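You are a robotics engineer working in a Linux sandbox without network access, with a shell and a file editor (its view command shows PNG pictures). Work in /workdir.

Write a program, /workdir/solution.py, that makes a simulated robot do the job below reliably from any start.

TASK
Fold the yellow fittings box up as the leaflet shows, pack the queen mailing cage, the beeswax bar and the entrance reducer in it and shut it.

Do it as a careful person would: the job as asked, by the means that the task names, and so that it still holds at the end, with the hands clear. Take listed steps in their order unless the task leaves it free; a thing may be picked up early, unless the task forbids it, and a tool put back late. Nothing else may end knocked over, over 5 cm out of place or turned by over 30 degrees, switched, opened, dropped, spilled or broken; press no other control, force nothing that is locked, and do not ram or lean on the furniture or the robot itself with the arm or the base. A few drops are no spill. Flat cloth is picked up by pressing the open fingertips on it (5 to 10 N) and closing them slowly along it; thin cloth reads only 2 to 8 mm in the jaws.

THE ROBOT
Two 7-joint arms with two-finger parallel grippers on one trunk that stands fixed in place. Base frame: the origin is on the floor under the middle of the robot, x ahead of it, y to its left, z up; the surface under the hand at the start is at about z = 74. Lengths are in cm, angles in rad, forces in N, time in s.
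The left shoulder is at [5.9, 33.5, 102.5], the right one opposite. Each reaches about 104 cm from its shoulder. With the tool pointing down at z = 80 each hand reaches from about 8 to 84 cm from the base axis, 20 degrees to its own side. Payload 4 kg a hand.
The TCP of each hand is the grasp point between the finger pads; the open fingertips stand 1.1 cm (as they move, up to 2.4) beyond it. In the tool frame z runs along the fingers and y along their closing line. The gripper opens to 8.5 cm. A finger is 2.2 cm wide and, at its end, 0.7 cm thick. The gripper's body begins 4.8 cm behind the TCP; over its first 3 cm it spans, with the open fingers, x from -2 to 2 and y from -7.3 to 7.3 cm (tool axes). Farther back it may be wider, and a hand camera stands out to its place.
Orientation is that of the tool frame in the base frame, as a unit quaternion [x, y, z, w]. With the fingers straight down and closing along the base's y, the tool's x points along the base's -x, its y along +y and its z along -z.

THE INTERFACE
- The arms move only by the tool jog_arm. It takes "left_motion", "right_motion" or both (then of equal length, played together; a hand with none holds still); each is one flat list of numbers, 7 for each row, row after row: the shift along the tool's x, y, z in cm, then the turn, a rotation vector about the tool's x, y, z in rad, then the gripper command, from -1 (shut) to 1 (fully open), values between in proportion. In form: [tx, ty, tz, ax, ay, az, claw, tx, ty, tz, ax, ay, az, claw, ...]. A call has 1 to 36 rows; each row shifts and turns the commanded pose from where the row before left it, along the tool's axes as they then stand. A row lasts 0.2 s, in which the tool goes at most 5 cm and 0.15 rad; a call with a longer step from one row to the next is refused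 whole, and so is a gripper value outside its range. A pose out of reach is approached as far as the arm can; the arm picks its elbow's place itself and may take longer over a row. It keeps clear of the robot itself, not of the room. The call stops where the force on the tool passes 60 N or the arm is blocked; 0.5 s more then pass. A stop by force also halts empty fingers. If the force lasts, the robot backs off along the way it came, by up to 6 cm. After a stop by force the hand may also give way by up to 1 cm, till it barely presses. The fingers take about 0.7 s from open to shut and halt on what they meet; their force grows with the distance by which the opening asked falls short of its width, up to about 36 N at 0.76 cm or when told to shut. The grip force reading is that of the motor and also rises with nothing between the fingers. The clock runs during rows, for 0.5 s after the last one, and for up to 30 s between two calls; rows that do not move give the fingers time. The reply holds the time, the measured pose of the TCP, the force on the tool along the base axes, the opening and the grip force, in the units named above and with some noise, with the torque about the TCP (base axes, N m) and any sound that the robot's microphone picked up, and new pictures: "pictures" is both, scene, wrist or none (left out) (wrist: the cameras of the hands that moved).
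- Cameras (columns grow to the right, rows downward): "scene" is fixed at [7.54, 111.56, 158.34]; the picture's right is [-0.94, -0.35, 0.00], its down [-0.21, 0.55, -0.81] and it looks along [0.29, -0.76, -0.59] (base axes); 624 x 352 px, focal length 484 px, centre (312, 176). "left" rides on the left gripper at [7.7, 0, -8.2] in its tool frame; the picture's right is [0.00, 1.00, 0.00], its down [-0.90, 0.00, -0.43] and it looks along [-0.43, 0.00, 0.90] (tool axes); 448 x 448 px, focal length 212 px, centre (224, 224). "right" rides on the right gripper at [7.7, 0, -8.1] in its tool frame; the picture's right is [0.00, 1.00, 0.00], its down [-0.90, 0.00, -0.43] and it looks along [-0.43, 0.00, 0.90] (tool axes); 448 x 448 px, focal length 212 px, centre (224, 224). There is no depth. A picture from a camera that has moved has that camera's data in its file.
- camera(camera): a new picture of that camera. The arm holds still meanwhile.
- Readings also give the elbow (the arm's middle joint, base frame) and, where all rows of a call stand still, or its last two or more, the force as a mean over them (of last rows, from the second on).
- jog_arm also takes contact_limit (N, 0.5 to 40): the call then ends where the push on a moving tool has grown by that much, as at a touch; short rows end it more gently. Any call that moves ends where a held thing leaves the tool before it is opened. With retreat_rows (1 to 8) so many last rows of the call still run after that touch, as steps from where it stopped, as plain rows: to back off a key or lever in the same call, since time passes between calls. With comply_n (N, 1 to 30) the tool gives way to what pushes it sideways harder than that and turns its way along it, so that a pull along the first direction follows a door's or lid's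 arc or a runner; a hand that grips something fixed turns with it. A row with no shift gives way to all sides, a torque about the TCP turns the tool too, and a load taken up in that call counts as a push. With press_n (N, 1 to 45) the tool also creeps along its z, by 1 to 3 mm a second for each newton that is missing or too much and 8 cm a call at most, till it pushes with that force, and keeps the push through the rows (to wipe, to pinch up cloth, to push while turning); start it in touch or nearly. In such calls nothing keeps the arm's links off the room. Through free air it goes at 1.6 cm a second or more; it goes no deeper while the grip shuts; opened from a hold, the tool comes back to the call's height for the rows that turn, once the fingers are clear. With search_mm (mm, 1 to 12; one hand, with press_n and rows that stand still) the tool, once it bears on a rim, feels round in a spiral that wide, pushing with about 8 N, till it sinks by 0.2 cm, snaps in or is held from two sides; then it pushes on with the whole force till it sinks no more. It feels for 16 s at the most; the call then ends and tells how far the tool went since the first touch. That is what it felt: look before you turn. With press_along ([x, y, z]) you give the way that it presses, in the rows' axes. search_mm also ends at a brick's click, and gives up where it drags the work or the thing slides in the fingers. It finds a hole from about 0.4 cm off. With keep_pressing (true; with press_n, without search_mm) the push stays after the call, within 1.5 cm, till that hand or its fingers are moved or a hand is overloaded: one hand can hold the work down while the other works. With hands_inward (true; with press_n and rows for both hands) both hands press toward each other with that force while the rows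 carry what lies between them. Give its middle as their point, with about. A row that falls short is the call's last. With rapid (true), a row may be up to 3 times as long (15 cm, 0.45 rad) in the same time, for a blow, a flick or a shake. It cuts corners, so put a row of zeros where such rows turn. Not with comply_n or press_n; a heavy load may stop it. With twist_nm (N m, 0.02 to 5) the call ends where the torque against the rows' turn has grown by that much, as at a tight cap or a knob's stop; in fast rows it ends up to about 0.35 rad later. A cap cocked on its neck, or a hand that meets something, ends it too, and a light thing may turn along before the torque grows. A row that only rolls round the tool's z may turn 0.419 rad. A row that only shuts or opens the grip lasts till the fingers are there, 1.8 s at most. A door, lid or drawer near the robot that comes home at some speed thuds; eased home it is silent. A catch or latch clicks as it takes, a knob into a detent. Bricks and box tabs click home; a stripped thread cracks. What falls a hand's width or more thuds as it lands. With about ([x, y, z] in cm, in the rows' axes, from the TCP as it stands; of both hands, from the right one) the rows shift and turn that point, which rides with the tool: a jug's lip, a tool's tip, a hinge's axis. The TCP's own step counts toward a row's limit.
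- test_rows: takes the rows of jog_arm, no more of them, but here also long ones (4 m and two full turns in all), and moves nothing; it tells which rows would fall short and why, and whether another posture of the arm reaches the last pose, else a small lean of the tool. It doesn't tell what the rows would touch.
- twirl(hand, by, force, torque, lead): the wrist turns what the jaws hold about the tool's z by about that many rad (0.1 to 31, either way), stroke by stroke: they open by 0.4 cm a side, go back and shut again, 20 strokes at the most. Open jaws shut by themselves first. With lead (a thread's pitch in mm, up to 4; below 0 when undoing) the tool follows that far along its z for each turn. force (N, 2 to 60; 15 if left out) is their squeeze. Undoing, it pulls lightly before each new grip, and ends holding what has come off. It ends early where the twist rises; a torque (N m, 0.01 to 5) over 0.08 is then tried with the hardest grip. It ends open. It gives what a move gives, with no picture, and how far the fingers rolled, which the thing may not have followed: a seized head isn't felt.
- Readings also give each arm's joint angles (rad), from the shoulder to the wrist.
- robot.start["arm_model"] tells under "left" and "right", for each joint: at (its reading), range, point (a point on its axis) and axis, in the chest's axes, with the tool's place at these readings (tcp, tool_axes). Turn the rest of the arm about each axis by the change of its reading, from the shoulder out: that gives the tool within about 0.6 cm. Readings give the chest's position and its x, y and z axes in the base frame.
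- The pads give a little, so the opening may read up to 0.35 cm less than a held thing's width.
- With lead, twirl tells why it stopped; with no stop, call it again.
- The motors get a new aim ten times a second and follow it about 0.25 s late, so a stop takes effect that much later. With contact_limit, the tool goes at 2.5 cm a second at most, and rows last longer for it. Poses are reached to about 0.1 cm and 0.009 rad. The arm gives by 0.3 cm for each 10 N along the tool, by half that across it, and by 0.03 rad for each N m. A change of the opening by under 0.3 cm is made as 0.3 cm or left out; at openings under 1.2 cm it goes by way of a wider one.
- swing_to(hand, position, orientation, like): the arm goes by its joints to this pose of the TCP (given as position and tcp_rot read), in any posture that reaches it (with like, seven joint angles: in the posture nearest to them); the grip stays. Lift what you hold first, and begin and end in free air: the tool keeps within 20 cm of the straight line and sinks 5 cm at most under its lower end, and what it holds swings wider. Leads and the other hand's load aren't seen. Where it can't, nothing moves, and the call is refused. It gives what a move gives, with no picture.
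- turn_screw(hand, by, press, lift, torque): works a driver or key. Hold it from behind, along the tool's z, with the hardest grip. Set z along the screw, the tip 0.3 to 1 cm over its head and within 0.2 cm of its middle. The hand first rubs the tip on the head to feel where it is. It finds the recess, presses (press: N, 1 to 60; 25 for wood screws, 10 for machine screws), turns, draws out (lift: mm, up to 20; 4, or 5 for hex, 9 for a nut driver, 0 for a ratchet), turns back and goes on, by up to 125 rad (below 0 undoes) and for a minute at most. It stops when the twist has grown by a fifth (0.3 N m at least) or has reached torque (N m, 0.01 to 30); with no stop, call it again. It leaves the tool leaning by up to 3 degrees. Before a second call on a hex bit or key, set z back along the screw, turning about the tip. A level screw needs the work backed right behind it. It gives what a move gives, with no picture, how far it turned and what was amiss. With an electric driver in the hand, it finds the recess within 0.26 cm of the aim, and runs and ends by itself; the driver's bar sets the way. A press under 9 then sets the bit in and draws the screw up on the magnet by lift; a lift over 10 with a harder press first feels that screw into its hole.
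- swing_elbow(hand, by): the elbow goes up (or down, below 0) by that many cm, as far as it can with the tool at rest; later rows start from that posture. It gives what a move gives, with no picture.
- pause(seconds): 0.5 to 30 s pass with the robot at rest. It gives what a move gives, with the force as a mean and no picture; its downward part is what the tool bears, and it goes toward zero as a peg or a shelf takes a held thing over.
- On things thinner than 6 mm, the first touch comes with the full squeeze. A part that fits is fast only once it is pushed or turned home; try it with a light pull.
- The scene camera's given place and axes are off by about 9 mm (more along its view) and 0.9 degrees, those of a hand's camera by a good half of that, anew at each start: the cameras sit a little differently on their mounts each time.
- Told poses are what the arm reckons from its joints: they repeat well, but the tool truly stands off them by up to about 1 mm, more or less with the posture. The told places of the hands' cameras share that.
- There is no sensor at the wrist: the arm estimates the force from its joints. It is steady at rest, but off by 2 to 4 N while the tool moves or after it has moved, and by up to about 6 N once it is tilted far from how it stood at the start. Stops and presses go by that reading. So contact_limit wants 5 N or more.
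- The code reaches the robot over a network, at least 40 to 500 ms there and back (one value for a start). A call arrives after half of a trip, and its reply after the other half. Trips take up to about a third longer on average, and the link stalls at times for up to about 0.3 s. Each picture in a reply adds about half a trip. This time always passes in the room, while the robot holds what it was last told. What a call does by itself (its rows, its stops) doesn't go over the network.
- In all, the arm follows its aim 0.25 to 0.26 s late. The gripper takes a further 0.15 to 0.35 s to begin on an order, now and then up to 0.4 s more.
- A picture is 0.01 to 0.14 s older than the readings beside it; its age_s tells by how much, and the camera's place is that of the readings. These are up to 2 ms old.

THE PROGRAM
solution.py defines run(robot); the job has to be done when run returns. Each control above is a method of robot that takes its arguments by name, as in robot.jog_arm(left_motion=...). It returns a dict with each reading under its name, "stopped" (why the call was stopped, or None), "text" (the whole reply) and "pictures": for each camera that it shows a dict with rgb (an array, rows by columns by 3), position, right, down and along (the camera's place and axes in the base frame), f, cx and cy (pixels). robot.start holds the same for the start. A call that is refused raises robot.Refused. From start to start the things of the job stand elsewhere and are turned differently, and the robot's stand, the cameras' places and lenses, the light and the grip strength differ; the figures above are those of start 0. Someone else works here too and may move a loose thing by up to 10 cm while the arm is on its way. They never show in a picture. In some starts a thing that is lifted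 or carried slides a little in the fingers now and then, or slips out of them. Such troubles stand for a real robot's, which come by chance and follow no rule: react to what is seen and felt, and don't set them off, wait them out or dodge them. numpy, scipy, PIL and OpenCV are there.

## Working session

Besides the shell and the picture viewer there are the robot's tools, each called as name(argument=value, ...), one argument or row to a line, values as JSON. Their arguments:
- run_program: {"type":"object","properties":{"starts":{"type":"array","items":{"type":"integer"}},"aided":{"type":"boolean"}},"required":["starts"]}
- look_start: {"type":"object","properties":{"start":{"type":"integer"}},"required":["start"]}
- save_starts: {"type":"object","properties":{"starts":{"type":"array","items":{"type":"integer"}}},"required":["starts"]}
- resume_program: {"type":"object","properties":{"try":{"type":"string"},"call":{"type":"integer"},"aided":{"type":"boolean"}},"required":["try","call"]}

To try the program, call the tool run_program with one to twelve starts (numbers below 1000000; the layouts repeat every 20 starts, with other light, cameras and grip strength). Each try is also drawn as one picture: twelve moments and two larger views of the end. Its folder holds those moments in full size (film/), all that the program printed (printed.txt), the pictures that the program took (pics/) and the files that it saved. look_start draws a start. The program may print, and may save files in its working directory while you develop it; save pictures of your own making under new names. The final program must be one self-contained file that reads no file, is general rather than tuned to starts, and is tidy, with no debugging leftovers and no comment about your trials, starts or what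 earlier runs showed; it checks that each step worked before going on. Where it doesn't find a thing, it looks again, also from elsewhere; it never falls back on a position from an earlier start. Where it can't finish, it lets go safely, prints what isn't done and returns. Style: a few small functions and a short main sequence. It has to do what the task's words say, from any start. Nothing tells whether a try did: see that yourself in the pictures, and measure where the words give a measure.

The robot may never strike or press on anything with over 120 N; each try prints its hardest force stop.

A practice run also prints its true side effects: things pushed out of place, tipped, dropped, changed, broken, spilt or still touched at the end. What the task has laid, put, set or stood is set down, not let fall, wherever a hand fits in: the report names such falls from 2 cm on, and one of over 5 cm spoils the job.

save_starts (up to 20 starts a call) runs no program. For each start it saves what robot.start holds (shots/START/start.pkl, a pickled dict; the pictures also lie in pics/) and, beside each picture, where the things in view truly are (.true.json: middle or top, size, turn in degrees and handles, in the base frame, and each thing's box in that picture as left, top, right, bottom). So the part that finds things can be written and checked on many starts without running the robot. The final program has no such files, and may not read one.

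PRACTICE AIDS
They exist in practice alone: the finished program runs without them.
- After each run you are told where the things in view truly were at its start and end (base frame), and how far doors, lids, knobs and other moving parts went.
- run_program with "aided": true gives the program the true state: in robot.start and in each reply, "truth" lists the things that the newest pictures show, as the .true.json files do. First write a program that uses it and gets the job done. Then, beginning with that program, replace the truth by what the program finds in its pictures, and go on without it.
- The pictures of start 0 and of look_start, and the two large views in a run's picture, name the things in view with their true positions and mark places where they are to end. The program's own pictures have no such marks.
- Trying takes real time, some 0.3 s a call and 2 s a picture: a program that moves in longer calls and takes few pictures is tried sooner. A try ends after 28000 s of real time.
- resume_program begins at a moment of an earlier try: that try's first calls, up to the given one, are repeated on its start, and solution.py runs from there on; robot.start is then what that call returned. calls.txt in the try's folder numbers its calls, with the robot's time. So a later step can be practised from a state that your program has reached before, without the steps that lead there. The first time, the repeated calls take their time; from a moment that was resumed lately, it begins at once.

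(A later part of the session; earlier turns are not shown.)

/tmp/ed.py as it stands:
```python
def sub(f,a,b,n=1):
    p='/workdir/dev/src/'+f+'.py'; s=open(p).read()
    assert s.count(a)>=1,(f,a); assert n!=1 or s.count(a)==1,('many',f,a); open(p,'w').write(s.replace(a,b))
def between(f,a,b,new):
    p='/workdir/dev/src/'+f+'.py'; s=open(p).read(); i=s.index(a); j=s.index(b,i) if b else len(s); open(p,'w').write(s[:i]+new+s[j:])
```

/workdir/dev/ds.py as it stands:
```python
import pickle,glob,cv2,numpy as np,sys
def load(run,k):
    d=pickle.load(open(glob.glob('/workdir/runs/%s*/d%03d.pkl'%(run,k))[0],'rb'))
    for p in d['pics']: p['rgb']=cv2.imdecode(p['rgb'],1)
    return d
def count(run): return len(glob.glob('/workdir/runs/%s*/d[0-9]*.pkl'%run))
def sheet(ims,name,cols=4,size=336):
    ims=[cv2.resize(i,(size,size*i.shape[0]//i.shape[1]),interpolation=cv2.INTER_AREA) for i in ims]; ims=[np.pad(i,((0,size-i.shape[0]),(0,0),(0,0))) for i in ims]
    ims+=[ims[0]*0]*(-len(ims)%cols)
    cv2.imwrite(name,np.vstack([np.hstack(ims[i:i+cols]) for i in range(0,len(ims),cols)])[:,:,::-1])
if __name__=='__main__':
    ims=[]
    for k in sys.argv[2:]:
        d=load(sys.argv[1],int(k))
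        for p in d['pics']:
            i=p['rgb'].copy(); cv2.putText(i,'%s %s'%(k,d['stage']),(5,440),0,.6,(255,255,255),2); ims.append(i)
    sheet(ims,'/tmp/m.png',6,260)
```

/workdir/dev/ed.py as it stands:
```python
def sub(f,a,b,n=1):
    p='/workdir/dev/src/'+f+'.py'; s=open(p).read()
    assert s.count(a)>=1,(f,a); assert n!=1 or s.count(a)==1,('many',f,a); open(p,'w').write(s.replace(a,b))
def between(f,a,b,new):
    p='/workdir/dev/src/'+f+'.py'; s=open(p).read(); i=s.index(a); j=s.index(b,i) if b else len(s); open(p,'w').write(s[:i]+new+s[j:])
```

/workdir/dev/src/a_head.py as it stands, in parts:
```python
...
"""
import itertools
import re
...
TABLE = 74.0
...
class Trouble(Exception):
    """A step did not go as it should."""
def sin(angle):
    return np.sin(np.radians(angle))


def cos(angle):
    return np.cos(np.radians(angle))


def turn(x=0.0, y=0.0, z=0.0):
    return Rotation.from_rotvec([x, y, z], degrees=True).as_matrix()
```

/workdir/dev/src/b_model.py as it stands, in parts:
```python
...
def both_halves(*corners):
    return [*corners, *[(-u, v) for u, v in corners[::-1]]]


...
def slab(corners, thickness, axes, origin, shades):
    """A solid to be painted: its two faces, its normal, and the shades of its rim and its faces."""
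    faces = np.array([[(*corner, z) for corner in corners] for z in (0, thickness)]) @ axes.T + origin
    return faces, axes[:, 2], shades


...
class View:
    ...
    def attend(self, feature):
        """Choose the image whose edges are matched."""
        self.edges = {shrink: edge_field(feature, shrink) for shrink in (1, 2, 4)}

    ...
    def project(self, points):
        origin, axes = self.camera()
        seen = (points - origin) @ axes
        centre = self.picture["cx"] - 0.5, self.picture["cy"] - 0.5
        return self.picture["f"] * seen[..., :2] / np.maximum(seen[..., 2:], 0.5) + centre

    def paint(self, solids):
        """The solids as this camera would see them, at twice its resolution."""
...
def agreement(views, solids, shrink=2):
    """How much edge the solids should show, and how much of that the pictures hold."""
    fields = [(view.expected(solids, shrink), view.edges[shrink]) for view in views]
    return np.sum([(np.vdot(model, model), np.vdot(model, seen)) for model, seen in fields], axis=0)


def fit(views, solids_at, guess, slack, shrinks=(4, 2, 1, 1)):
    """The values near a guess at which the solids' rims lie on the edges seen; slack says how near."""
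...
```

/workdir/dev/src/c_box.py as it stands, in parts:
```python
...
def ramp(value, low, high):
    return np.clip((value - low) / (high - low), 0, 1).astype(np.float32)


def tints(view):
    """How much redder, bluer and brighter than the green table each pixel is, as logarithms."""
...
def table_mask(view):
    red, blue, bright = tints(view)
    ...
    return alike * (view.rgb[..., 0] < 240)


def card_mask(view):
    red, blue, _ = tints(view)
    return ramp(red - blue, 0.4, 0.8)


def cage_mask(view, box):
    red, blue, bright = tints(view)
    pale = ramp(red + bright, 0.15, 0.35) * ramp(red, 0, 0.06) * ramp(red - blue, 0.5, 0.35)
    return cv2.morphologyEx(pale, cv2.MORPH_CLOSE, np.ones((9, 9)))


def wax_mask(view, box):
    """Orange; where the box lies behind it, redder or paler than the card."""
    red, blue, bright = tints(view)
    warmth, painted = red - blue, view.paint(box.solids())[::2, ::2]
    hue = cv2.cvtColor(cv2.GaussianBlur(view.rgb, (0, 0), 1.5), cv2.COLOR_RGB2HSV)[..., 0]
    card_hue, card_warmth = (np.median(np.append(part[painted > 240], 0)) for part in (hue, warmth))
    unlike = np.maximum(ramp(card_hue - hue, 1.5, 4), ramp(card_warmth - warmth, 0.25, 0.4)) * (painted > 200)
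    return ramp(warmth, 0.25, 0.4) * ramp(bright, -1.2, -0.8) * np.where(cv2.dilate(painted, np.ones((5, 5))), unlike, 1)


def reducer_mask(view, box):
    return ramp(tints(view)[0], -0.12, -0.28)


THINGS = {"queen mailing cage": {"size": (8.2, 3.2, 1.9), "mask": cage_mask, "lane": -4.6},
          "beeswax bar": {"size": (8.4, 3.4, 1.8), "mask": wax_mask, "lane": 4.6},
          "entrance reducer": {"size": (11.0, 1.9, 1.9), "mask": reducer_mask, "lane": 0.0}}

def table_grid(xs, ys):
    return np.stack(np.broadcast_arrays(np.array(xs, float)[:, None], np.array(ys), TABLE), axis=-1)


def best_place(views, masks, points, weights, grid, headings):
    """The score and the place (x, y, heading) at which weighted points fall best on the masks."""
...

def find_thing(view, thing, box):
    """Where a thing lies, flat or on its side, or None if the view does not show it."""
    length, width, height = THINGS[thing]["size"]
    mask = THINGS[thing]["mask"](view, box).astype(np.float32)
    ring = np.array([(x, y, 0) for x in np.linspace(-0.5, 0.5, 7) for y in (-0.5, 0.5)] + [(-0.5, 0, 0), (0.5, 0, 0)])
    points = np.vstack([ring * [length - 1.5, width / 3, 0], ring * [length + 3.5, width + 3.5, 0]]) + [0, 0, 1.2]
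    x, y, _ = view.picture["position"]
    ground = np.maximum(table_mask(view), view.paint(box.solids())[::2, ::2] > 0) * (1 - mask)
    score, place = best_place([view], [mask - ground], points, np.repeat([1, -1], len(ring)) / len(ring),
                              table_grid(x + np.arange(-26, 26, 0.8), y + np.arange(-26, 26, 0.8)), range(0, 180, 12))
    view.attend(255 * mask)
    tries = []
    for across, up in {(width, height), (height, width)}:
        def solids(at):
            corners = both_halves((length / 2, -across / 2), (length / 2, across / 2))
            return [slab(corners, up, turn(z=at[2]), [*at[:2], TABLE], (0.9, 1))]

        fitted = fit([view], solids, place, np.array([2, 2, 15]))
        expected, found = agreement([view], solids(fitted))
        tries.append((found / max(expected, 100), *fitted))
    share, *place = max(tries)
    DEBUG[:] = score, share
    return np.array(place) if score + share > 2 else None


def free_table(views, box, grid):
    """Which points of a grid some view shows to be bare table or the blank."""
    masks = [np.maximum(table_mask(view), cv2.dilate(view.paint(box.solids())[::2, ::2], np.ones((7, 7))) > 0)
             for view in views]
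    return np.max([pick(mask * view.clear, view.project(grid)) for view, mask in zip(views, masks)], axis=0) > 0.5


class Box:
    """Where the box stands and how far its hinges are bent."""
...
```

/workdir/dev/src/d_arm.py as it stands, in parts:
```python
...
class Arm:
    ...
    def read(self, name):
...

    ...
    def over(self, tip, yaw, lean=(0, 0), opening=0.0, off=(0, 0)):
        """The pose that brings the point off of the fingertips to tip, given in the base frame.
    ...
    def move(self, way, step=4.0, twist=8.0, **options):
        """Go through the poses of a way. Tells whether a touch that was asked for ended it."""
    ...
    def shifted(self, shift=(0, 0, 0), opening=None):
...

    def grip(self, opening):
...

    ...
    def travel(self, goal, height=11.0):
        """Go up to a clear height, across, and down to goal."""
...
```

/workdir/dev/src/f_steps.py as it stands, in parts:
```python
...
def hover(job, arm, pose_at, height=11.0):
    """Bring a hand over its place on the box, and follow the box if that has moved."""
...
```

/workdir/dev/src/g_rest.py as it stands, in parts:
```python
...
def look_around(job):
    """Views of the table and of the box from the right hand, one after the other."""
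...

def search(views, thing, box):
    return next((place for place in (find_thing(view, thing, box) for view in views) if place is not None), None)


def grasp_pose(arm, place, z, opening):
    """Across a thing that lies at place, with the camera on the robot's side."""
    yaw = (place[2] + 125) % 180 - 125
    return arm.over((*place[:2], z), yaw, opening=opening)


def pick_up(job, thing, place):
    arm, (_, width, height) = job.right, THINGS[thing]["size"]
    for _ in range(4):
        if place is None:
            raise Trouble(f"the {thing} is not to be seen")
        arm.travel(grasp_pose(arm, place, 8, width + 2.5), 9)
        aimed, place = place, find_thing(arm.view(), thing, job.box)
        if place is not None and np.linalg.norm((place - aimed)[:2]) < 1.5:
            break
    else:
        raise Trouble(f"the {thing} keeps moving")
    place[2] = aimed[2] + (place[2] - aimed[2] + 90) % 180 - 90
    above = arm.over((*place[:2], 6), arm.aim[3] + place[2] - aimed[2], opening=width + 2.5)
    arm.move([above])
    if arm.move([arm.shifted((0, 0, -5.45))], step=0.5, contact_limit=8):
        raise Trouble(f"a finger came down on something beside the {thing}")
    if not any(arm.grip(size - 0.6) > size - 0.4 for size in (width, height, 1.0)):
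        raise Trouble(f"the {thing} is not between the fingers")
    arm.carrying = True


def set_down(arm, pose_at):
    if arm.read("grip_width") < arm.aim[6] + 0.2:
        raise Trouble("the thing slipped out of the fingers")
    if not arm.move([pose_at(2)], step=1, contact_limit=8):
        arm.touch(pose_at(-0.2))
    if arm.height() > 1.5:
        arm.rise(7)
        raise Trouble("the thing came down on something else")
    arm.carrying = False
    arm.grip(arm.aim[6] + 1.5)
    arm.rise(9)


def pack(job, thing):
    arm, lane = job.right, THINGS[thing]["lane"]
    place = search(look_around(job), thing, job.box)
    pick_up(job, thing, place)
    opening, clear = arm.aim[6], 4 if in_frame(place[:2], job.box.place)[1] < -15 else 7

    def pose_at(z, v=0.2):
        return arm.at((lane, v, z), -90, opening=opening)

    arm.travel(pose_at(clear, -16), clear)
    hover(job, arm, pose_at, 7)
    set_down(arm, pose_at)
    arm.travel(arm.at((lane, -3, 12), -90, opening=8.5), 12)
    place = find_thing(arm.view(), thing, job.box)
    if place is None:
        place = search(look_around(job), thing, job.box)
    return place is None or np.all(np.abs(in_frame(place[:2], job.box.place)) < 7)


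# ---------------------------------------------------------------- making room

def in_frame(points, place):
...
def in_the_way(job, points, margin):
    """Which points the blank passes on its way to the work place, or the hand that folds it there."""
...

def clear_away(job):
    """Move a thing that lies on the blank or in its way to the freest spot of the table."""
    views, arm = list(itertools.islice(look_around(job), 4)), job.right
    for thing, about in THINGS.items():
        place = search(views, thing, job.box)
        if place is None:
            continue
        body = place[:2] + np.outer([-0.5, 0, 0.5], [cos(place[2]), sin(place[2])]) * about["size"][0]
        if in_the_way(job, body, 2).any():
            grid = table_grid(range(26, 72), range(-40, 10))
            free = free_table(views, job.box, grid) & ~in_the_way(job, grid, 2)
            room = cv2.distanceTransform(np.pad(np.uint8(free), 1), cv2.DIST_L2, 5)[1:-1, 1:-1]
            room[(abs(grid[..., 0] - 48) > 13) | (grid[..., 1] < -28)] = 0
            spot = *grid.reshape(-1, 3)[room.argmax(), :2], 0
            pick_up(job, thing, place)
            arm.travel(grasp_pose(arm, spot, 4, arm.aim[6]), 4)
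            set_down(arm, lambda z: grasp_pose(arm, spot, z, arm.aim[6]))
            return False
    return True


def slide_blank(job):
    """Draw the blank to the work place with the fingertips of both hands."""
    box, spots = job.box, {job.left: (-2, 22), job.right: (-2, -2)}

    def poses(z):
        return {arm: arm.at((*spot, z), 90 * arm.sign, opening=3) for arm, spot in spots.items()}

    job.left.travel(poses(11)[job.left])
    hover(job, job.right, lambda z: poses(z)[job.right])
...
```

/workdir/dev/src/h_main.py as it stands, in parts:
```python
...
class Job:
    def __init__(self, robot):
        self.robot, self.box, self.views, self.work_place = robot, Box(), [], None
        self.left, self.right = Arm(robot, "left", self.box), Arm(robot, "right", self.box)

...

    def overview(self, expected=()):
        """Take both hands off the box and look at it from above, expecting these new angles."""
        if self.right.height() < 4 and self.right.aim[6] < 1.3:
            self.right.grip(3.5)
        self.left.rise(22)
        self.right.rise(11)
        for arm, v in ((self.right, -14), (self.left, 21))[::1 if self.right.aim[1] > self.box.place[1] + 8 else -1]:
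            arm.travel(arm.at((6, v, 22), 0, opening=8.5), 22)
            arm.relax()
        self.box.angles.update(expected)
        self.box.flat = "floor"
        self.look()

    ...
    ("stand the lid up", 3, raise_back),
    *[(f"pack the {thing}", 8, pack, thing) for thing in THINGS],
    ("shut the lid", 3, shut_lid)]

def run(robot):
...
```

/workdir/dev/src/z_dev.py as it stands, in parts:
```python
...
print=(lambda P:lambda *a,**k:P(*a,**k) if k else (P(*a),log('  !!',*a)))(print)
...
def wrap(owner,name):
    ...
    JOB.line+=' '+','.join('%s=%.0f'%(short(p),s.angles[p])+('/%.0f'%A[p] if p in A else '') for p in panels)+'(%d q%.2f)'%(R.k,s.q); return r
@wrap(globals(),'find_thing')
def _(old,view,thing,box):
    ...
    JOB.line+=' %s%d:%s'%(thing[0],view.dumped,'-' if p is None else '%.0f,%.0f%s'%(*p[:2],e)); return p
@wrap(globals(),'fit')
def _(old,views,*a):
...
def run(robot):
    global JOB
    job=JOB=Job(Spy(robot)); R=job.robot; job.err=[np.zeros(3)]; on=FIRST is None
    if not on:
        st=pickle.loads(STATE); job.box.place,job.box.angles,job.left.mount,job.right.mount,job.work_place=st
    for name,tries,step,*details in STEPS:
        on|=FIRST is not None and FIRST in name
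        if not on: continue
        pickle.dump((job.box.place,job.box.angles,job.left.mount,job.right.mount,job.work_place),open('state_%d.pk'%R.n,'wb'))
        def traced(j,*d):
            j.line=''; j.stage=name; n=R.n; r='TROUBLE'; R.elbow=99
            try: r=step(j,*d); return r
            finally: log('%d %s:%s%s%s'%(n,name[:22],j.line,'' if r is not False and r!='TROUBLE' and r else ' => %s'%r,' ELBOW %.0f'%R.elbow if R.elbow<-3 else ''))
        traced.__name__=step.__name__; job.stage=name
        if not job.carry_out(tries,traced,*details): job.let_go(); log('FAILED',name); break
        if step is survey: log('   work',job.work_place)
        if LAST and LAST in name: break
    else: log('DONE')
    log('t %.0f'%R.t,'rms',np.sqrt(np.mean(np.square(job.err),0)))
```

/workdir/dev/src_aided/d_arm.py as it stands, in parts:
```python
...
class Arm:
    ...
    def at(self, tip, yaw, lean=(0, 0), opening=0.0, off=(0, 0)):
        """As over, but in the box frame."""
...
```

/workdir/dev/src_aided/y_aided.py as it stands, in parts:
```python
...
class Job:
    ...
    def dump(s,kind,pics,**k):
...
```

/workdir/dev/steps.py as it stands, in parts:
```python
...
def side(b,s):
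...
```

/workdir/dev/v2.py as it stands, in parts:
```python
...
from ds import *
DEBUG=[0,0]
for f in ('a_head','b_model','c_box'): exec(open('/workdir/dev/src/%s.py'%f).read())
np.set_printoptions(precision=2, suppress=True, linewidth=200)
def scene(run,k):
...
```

```bash
cd /workdir; python3 - <<'E'
exec(open('/workdir/dev/ed.py').read())
between('c_box','def card_mask','def table_grid','''def card_mask(view):
    red, blue, _ = tints(view)
    return np.maximum(ramp(red - blue, 0.4, 0.8), 0.5 * (view.rgb[..., 0] > 245))


def bar_mask(view, painted):
    """The cage and the wax: redder than the table or, before the box, unlike the card around them."""
    red, blue, _ = tints(view)
    colours, card = np.uint8(np.clip(80 * np.dstack([red, -blue, red]) + 40, 0, 255)), painted > 100
    around = np.where(card[..., None], colours, np.median(np.vstack([colours[card], [0, 0, 0]]), axis=0))
    around = cv2.resize(cv2.medianBlur(np.uint8(around[::4, ::4]), 35), card.shape)
    unlike = ramp(np.linalg.norm(colours.astype(float) - around, axis=2), 12, 24)
    on_box = cv2.dilate(painted, np.ones((5, 5))) > 0
    return ramp(red, 0.04, 0.12) * np.where(on_box, unlike * cv2.erode(np.uint8(card), np.ones((5, 5))), 1)


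def reducer_mask(view, painted):
    return ramp(tints(view)[0], -0.12, -0.28)


Kind = collections.namedtuple("Kind", "length width height mask")
Thing = collections.namedtuple("Thing", "warmth kind place")
BAR, REDUCER = Kind(8.3, 3.3, 1.85, bar_mask), Kind(11.0, 1.9, 1.9, reducer_mask)


''')
between('c_box','def find_thing','def free_table','''def fit_thing(view, kind, place):
    """The share of its edges that is seen, the place and the shape of a thing, lying flat or on its side."""
    tries = []
    for across, up in {(kind.width, kind.height), (kind.height, kind.width)}:
        def solids(at):
            corners = both_halves((kind.length / 2, -across / 2), (kind.length / 2, across / 2))
            return [slab(corners, up, turn(z=at[2]), [*at[:2], TABLE], (0.9, 1))]

        fitted = fit([view], solids, place, np.array([2, 2, 15]))
        expected, found = agreement([view], solids(fitted))
        tries.append((found / max(expected, 100), fitted, view.paint(solids(fitted))[::2, ::2] > 0))
    return max(tries, key=lambda one: one[0])


def find_things(view, kind, box):
    """The things of a kind that a view shows, the palest first."""
    painted, (red, blue, _) = view.paint(box.solids())[::2, ::2], tints(view)
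    mask = kind.mask(view, painted).astype(np.float32)
    signs = mask - np.maximum(table_mask(view), painted > 0) * (1 - mask)
    ring = np.array([(x, y, 0) for x in np.linspace(-0.5, 0.5, 7) for y in (-0.5, 0.5)] + [(-0.5, 0, 0), (0.5, 0, 0)])
    points = np.vstack([ring * [kind.length - 1.5, kind.width / 3, 0], ring * [kind.length + 3.5, kind.width + 3.5, 0]])
    grid = table_grid(*np.add.outer(view.picture["position"][:2], np.arange(-26, 26, 0.8)))
    view.attend(255 * mask)
    things = []
    for _ in range(3):
        score, place = best_place([view], [signs], points + [0, 0, 1.2], np.repeat([1, -1], len(ring)) / len(ring),
                                  grid, range(0, 180, 12))
        if score < 1:
            break
        share, place, shape = fit_thing(view, kind, place)
        DEBUG.append((score, share, place))
        if score + share > 2:
            things.append(Thing(np.median((red - blue)[shape]), kind, place))
        signs = np.where(cv2.dilate(np.uint8(shape), np.ones((7, 7))), -1, signs).astype(np.float32)
    return sorted(things, key=lambda thing: thing.warmth)


''')
sub('a_head','import itertools','import collections\nimport itertools')
between('g_rest','def search','def set_down','''def grasp_pose(arm, place, z, opening):
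    """Across a thing that lies at place, with the camera on the robot's side."""
    yaw = (place[2] + 125) % 180 - 125
    return arm.over((*place[:2], z), yaw, opening=opening)


def pick_up(job, thing):
    arm, kind, place = job.right, thing.kind, thing.place
    for _ in range(4):
        aimed = place
        arm.travel(grasp_pose(arm, aimed, 8, kind.width + 2.5), 9)
        places = [seen.place for seen in job.unpacked(arm.view(), kind)]
        if not places:
            raise Trouble("the thing is no longer where it was")
        place = min(places, key=lambda seen: np.linalg.norm((seen - aimed)[:2]))
        if np.linalg.norm((place - aimed)[:2]) < 1.5:
            break
    else:
        raise Trouble("the thing keeps moving")
    yaw = arm.aim[3] + (place[2] - aimed[2] + 90) % 180 - 90
    arm.move([arm.over((*place[:2], 6), yaw, opening=kind.width + 2.5)])
    if arm.move([arm.shifted((0, 0, -5.45))], step=0.5, contact_limit=8):
        raise Trouble("a finger came down on something beside the thing")
    if not any(arm.grip(size - 0.6) > size - 0.4 for size in (kind.width, kind.height, 1.0)):
        raise Trouble("the thing is not between the fingers")
    arm.carrying = True


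''')
between('g_rest','def pack','# ---------------------------------------------------------------- making room','''def pack(job, kind, lane):
    """Lay the palest thing of a kind that is not yet packed lengthwise in its lane of the box."""
    arm, things = job.right, []
    for view in look_around(job):
        things = max(things, job.unpacked(view, kind), key=len)
        if len(things) >= (2 if kind is BAR and not job.filled else 1):
            break
    if not things:
        raise Trouble("the thing is not to be seen")
    pick_up(job, things[0])
    opening, clear = arm.aim[6], 4 if in_frame(arm.aim[:2], job.box.place)[1] < -15 else 7

    def pose_at(z, v=0.2):
        return arm.at((lane, v, z), -90, opening=opening)

    hover(job, arm, lambda z: pose_at(z, -16), clear)
    arm.travel(pose_at(7), 7)
    set_down(arm, pose_at)
    job.filled.append(lane)
    return True


''')
between('g_rest','def clear_away','def slide_blank','''def clear_away(job):
    """Move a thing that lies on the blank or in its way to the freest spot of the table."""
    views, arm = list(itertools.islice(look_around(job), 4)), job.right
    for view, kind in itertools.product(views, (BAR, REDUCER)):
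        for thing in job.unpacked(view, kind):
            x, y, heading = thing.place
            if in_the_way(job, [x, y] + kind.length * np.outer([-0.5, 0, 0.5], [cos(heading), sin(heading)]), 2).any():
                grid = table_grid(range(26, 72), range(-40, 10))
                free = free_table(views, job.box, grid) & ~in_the_way(job, grid, 2)
                room = cv2.distanceTransform(np.pad(np.uint8(free), 1), cv2.DIST_L2, 5)[1:-1, 1:-1]
                room[(abs(grid[..., 0] - 48) > 13) | (grid[..., 1] < -28)] = 0
                spot = *grid.reshape(-1, 3)[room.argmax(), :2], 0
                pick_up(job, thing)
                arm.travel(grasp_pose(arm, spot, 4, arm.aim[6]), 4)
                set_down(arm, lambda z: grasp_pose(arm, spot, z, arm.aim[6]))
                return False
    return True


''')
sub('h_main','''        self.robot, self.box, self.views, self.work_place = robot, Box(), [], None
''','''        self.robot, self.box, self.views, self.work_place, self.filled = robot, Box(), [], None, []
''')
sub('h_main','''    def overview(''','''    def unpacked(self, view, kind):
        """The things of a kind in a view, but for those that have been laid in the box."""
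        return [thing for thing in find_things(view, kind, self.box)
                if all(np.linalg.norm(in_frame(thing.place[:2], self.box.place) - [lane, 0]) > 3 for lane in self.filled)]

    def overview(''')
sub('h_main','''    *[(f"pack the {thing}", 8, pack, thing) for thing in THINGS],
''','''    ("pack the queen mailing cage", 8, pack, BAR, -4.6),
    ("pack the beeswax bar", 8, pack, BAR, 4.6),
    ("pack the entrance reducer", 8, pack, REDUCER, 0.0),
''')
between('z_dev',"@wrap(globals(),'find_thing')","@wrap(globals(),'fit')",'''@wrap(globals(),'find_things')
def _(old,view,kind,box):
    ts=old(view,kind,box); K=JOB.robot.truth
    if not hasattr(view,'dumped'): dump('find',[view]); view.dumped=JOB.robot.k
    JOB.line+=' %d:'%view.dumped
    for t in ts:
        e,n=min([(np.hypot(*(t.place[:2]-K[n]['centre'][:2])),n) for n in K if n[:3] in ('que','bee','ent')] or [(99,'?')])
        JOB.line+=n[0]+('%.1f'%e if e<1 else '!%.0f,%.0f'%tuple(t.place[:2]))
    return ts
''')
sub('z_dev','DEBUG=[0,0]\n','')
sub('z_dev','job.work_place=st','job.work_place,job.filled=st')
sub('z_dev','job.right.mount,job.work_place),','job.right.mount,job.work_place,job.filled),')
E
sed -i 's/^DEBUG=.*/DEBUG=[]/' dev/v2.py
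cat >> dev/v2.py <<'E'
def masks(run,ks,size=300):
    ims=[]
    for k in ks:
        d,b,V=scene(run,k); v=V[-1]; ims.append(v.picture['rgb']); ims.append(np.uint8(np.dstack([255*bar_mask(v,v.paint(b.solids())[::2,::2])*v.clear]*3)))
    sheet(ims,'/tmp/m.png',6,size)
def finds(run,ks=None,quiet=True):
    for k in ks or range(1,count(run)+1):
        d,b,V=scene(run,k)
        if d['kind']!='find': continue
        v=V[0]; K={n[0]:t for n,t in d['known'].items() if n[:3] in ('que','bee','ent')}; line=''; bad=False; got=set()
        for kind in (BAR,REDUCER):
            DEBUG.clear(); ts=find_things(v,kind,b); order=''
            for sc,sh,p in DEBUG:
                e,n=min((np.hypot(*(p[:2]-K[n]['centre'][:2])),n) for n in K); ok=[t for t in ts if t.place is p]
                line+=' %s%s(%.1f %.2f+%.2f%s)'%(n if e<1.5 else '?%.0f,%.0f'%tuple(p[:2]),'' if ok else '-',e,sc,sh,' w%.2f'%ok[0].warmth if ok else '')
                bad|=bool(ok) and e>1.0 or not ok and e>1.5 and sc+sh>1.8
                if ok: got.add(n)
            w={min((np.hypot(*(t.place[:2]-K[n]['centre'][:2])),n) for n in K)[1]:t.warmth for t in ts}
            if 'q' in w and 'b' in w and w['q']>w['b']: bad=True; line+=' SWAP'
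        for n in K:
            c=np.array(K[n]['centre']); px=v.project(c)
            if n not in got and (px>35).all() and (px<413).all() and np.abs(c-v.picture['position'])[:2].max()<25 and cv2.erode(v.clear,np.ones((51,51)))[int(px[1]),int(px[0])]: bad=True; line+=' MISS '+n
        if bad or not quiet: print(run[4:],k,line)
E
python3 -c "
exec(open('dev/v2.py').read()); t=time.time(); finds('049_start2',quiet=False); finds('049_start12',quiet=False); print(time.time()-t); masks('049_start2',[3,4,5,21,23,24],260)"
```

```text
start2 3  q(0.5 1.69+0.70 w-0.01) b(0.5 1.63+0.38 w0.11) ?28,8-(16.2 1.38+0.17) e(0.3 1.25+0.92 w-0.05)
start2 4  b(0.2 2.00+0.90 w1.05) q(0.6 1.81+0.78 w0.31) ?29,6-(15.0 1.35+0.19) e(0.2 1.23+0.90 w-0.09)
start2 5  b(0.3 1.87+0.80 w1.67) ?47,10(10.3 1.76+0.67 w1.27) q(0.5 1.64+0.81 w0.37)
start2 7  b(0.2 1.85+0.75 w0.09) q(0.5 1.78+0.85 w-0.02) ?28,8-(16.3 1.38+0.17) e(0.3 1.27+0.92 w-0.04)
start2 8  b(0.2 2.00+0.91 w1.22) q(0.3 1.81+0.76 w0.30) ?28,8-(16.4 1.31+0.39) e(0.1 1.22+0.89 w-0.09)
start2 9  q(0.2 1.99+0.78 w0.14) b(0.1 1.80+0.76 w0.14) ?29,-14-(14.9 1.38+0.12)
start2 10  b(0.2 2.00+0.89 w1.27) q(0.3 1.80+0.76 w0.32) ?29,7-(15.3 1.31+0.18) e(0.1 1.21+0.90 w-0.07)
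start2 11  b(0.2 1.86+0.83 w1.76) ?47,11(11.3 1.73+0.51 w1.27) q(0.4 1.62+0.81 w0.36)
start2 13  q(0.5 1.63+0.65 w-0.02) b(1.2 1.46+0.59 w0.09) ?30,8-(15.3 1.38+0.16) e(0.3 1.28+0.92 w-0.04)
start2 14  b(0.2 2.00+0.89 w1.23) q(0.3 1.81+0.76 w0.31) ?28,8-(16.4 1.31+0.36) e(0.1 1.12+0.91 w-0.07)
start2 15  b(0.2 1.79+0.81 w1.81) q(0.4 1.69+0.81 w0.37) ?47,10(10.3 1.67+0.61 w1.30)
start2 17  q(0.7 1.62+0.59 w0.01) b-(0.6 1.47+0.43) ?30,8-(15.3 1.38+0.16) e(0.3 1.29+0.93 w-0.04) MISS b
start2 18  b(0.2 2.00+0.87 w1.23) q(0.3 1.81+0.76 w0.32) ?29,7-(15.3 1.33+0.18) e(0.1 1.20+0.91 w-0.07)
start2 19  b(0.2 1.87+0.83 w1.75) ?47,11(12.0 1.75+0.30 w1.20) ?40,10(10.4 1.64+0.48 w1.23)
start2 21  b(0.1 1.85+0.70 w0.08) q(0.4 1.84+0.90 w-0.03) ?28,8-(16.2 1.38+0.17) e(0.3 1.32+0.91 w-0.04)
start2 22  q-(0.2 1.12+0.62) ?69,-22-(20.4 1.00+0.22) ?60,-22-(20.5 1.04+0.21) e(0.2 2.00+0.93 w-0.05)
start2 23  b(1.2 1.81+0.72 w1.18) ?51,12-(14.7 1.46+0.48) ?56,16(19.9 1.62+0.49 w1.27) e(0.3 1.40+0.95 w-0.04)
start2 24  b(0.2 1.94+0.91 w1.44) q(0.3 1.75+0.84 w0.29) ?47,8-(9.4 1.56+0.44) e(0.1 1.18+0.86 w-0.08)
start2 25  b(0.4 2.00+0.75 w0.93) q(0.5 1.75+0.81 w-0.02) ?28,8-(21.2 1.38+0.16) e(0.3 1.27+0.92 w-0.03)
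start12 3  b(0.4 1.88+0.77 w1.25) ?31,-27-(23.6 1.31+0.29) q(0.4 1.26+0.88 w0.06) e(1.0 1.56+0.71 w-0.04)
start12 4  q(0.4 1.96+0.79 w0.26) ?18,-13-(13.6 1.38+0.37) ?19,-4-(8.7 1.38+0.39)
start12 5  q(0.4 2.00+0.89 w0.33) b(0.4 1.87+0.78 w1.26) ?31,-27-(23.8 1.31+0.30) e(0.8 1.55+0.73 w-0.04) q-(0.1 1.00+0.00)
start12 6  e(0.1 2.00+0.96 w-0.04)
start12 7  q(0.4 2.00+0.89 w0.34) b(0.4 1.91+0.76 w1.25) ?31,-27-(11.4 1.31+0.31) e(0.2 2.00+0.86 w-0.04)
15.63827919960022
```

View /tmp/m.png

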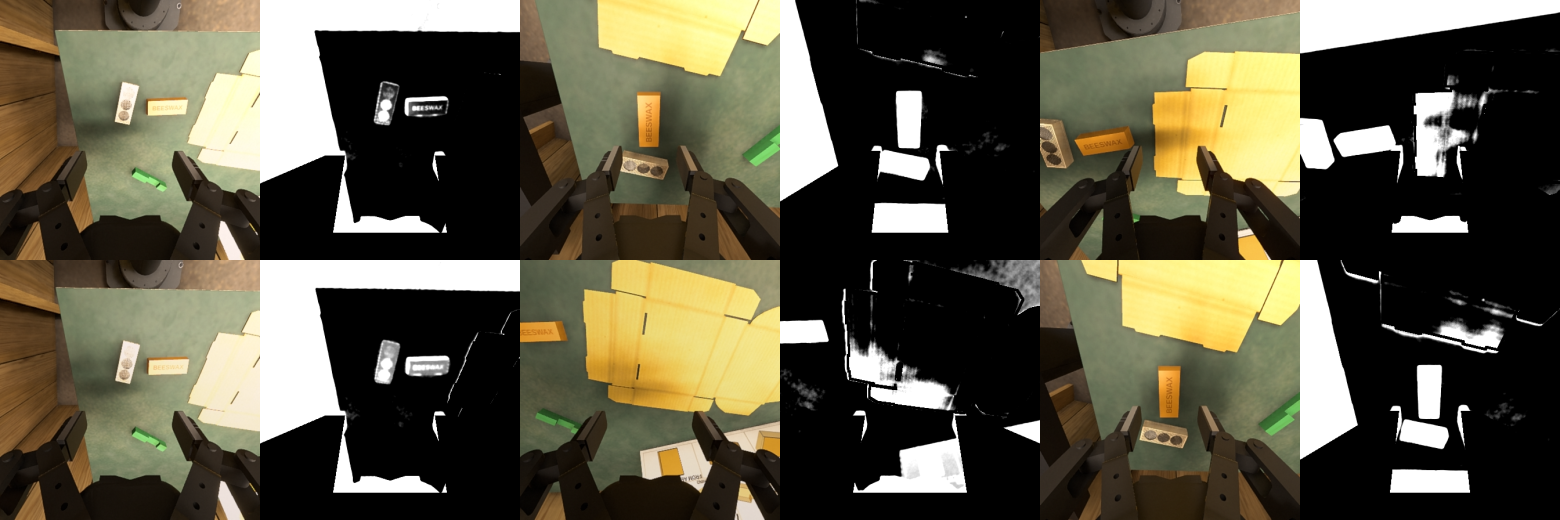

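```bash
cd /workdir; python3 - <<'E'
exec(open('/workdir/dev/ed.py').read())
sub('c_box','''    return ramp(red, 0.04, 0.12) * np.where(on_box, unlike * cv2.erode(np.uint8(card), np.ones((5, 5))), 1)
''','''    warm = np.maximum(ramp(red, 0.04, 0.12), ramp(view.rgb[..., 0], 200, 235))
    return warm * np.where(on_box, unlike * cv2.erode(np.uint8(card), np.ones((5, 5))), 1)
''')
sub('c_box','''def find_things(''','''def sharpness(view, shape):
    """The share of a shape's outline along which the picture has a sharp edge, as a shadow has not."""
    steps = cv2.morphologyEx(cv2.GaussianBlur(view.rgb, (0, 0), 1), cv2.MORPH_GRADIENT, np.ones((3, 3))).max(axis=2)
    outline = cv2.Canny(np.uint8(255 * shape), 50, 50) * view.clear > 0
    return np.mean(np.append(ramp(cv2.dilate(steps, np.ones((5, 5))), 10, 20)[outline], 0))


def find_things(''')
sub('c_box','''        DEBUG.append((score, share, place))
        if score + share > 2:''','''        DEBUG.append((score, share, place, sharpness(view, shape)))
        if score + share > 2 and sharpness(view, shape) > 0.75:''')
E
sed -i 's/for sc,sh,p in DEBUG/for sc,sh,p,sp in DEBUG/; s/%.2f+%.2f%s)/%.2f+%.2f s%.2f%s)/; s/e,sc,sh,/e,sc,sh,sp,/; s/sc+sh>1.8/sc+sh>1.8 and sp>.65/' dev/v2.py
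python3 -c "
exec(open('dev/v2.py').read()); t=time.time(); finds('049_start2',quiet=False); finds('049_start12',quiet=False); print(time.time()-t)"; dev/mk3
```

```text
start2 3  b(0.2 2.00+0.96 s0.99 w0.13) q(0.2 2.00+0.98 s0.99 w-0.04) ?28,8-(16.2 1.38+0.17 s0.24) e(0.3 1.25+0.92 s0.99 w-0.05)
start2 4  b(0.2 2.00+0.90 s1.00 w1.05) q(0.6 1.81+0.78 s0.99 w0.31) ?29,6-(15.0 1.35+0.19 s0.11) e(0.2 1.23+0.90 s0.99 w-0.09)
start2 5  b(0.3 1.87+0.80 s1.00 w1.67) ?47,10-(10.3 1.76+0.67 s0.63) q(0.5 1.64+0.81 s0.99 w0.37)
start2 7  b(0.2 2.00+0.95 s0.99 w0.09) q(0.2 2.00+0.96 s0.99 w-0.04) ?28,8-(16.3 1.38+0.17 s0.20) e(0.3 1.27+0.92 s0.99 w-0.04)
start2 8  b(0.2 2.00+0.91 s1.00 w1.22) q(0.3 1.81+0.76 s1.00 w0.30) ?28,8-(16.4 1.31+0.39 s0.42) e(0.1 1.22+0.89 s1.00 w-0.09)
start2 9  b(0.2 2.00+0.95 s1.00 w0.15) q(0.2 2.00+0.83 s1.00 w0.14) ?29,-14-(14.9 1.38+0.12 s0.25)
start2 10  b(0.2 2.00+0.89 s1.00 w1.27) q(0.3 1.80+0.76 s1.00 w0.32) ?29,7-(15.3 1.31+0.18 s0.08) e(0.1 1.21+0.90 s1.00 w-0.07)
start2 11  b(0.2 1.86+0.83 s1.00 w1.76) ?47,11-(11.3 1.73+0.51 s0.31) q(0.4 1.62+0.81 s0.99 w0.36)
start2 13  b(0.3 2.00+0.96 s0.99 w0.06) q(0.2 2.00+0.98 s0.99 w-0.05) ?30,8-(15.3 1.38+0.16 s0.12) e(0.3 1.28+0.92 s0.99 w-0.04)
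start2 14  b(0.2 2.00+0.89 s1.00 w1.23) q(0.3 1.81+0.76 s1.00 w0.31) ?28,8-(16.4 1.31+0.36 s0.35) e(0.1 1.12+0.91 s0.99 w-0.07)
start2 15  b(0.2 1.79+0.81 s1.00 w1.81) q(0.4 1.69+0.81 s0.99 w0.37) ?47,10-(10.3 1.67+0.61 s0.52)
start2 17  b(0.3 2.00+0.97 s0.99 w0.07) q(0.2 2.00+0.98 s0.99 w-0.06) ?30,8-(15.2 1.38+0.15 s0.15) e(0.3 1.29+0.93 s0.99 w-0.04)
start2 18  b(0.2 2.00+0.87 s1.00 w1.23) q(0.3 1.81+0.76 s1.00 w0.32) ?29,7-(15.3 1.33+0.18 s0.09) e(0.1 1.20+0.91 s0.99 w-0.07)
start2 19  b(0.2 1.87+0.83 s1.00 w1.75) ?47,11-(12.0 1.75+0.30 s0.27) ?40,10-(10.4 1.64+0.48 s0.47)
start2 21  b(0.2 2.00+0.93 s0.99 w0.09) q(0.1 2.00+0.95 s0.99 w-0.05) ?28,8-(16.2 1.38+0.17 s0.25) e(0.3 1.32+0.91 s0.99 w-0.04)
start2 22  b(0.3 1.56+0.96 s0.98 w-0.11) q(0.2 1.37+0.94 s0.99 w-0.10) ?69,-22-(20.4 1.00+0.22 s0.48) SWAP e(0.2 2.00+0.93 s0.99 w-0.05)
start2 23  b(1.2 1.81+0.72 s0.76 w1.18) ?51,12-(14.7 1.46+0.48 s0.44) ?56,16-(19.9 1.62+0.49 s0.72) e(0.3 1.40+0.95 s0.97 w-0.04)
start2 24  b(0.2 1.94+0.91 s1.00 w1.44) q(0.3 1.75+0.84 s1.00 w0.29) ?47,8-(9.4 1.56+0.44 s0.28) e(0.1 1.18+0.86 s0.96 w-0.08)
start2 25  q(0.1 2.00+0.97 s0.99 w-0.05) b(0.4 2.00+0.75 s0.99 w0.93) ?28,8-(21.2 1.38+0.16 s0.26) e(0.3 1.27+0.92 s0.99 w-0.03)
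start12 3  b(0.4 1.88+0.77 s0.99 w1.25) ?31,-27-(23.6 1.31+0.29 s0.35) q(0.4 1.26+0.88 s0.95 w0.06) e(1.0 1.56+0.71 s0.82 w-0.04)
start12 4  q(0.4 1.96+0.79 s1.00 w0.26) ?18,-13-(13.6 1.38+0.37 s0.45) ?19,-4-(8.7 1.38+0.39 s0.71)
start12 5  q(0.4 2.00+0.89 s0.99 w0.33) b(0.4 1.87+0.78 s0.99 w1.26) ?31,-27-(23.8 1.31+0.30 s0.35) e(0.8 1.55+0.73 s0.85 w-0.04) q-(0.1 1.00+0.00 s0.76)
start12 6  e(0.1 2.00+0.96 s1.00 w-0.04)
start12 7  q(0.4 2.00+0.89 s0.99 w0.34) b(0.4 1.91+0.76 s0.99 w1.25) ?31,-27-(11.4 1.31+0.31 s0.38) e(0.2 2.00+0.86 s0.83 w-0.04)
17.821922063827515
```

```bash
cd /workdir; sed -i 's/sharpness(view, shape) > 0.75/sharpness(view, shape) > 0.78/' dev/src/c_box.py; dev/mk3
```

```text
(no output)
```

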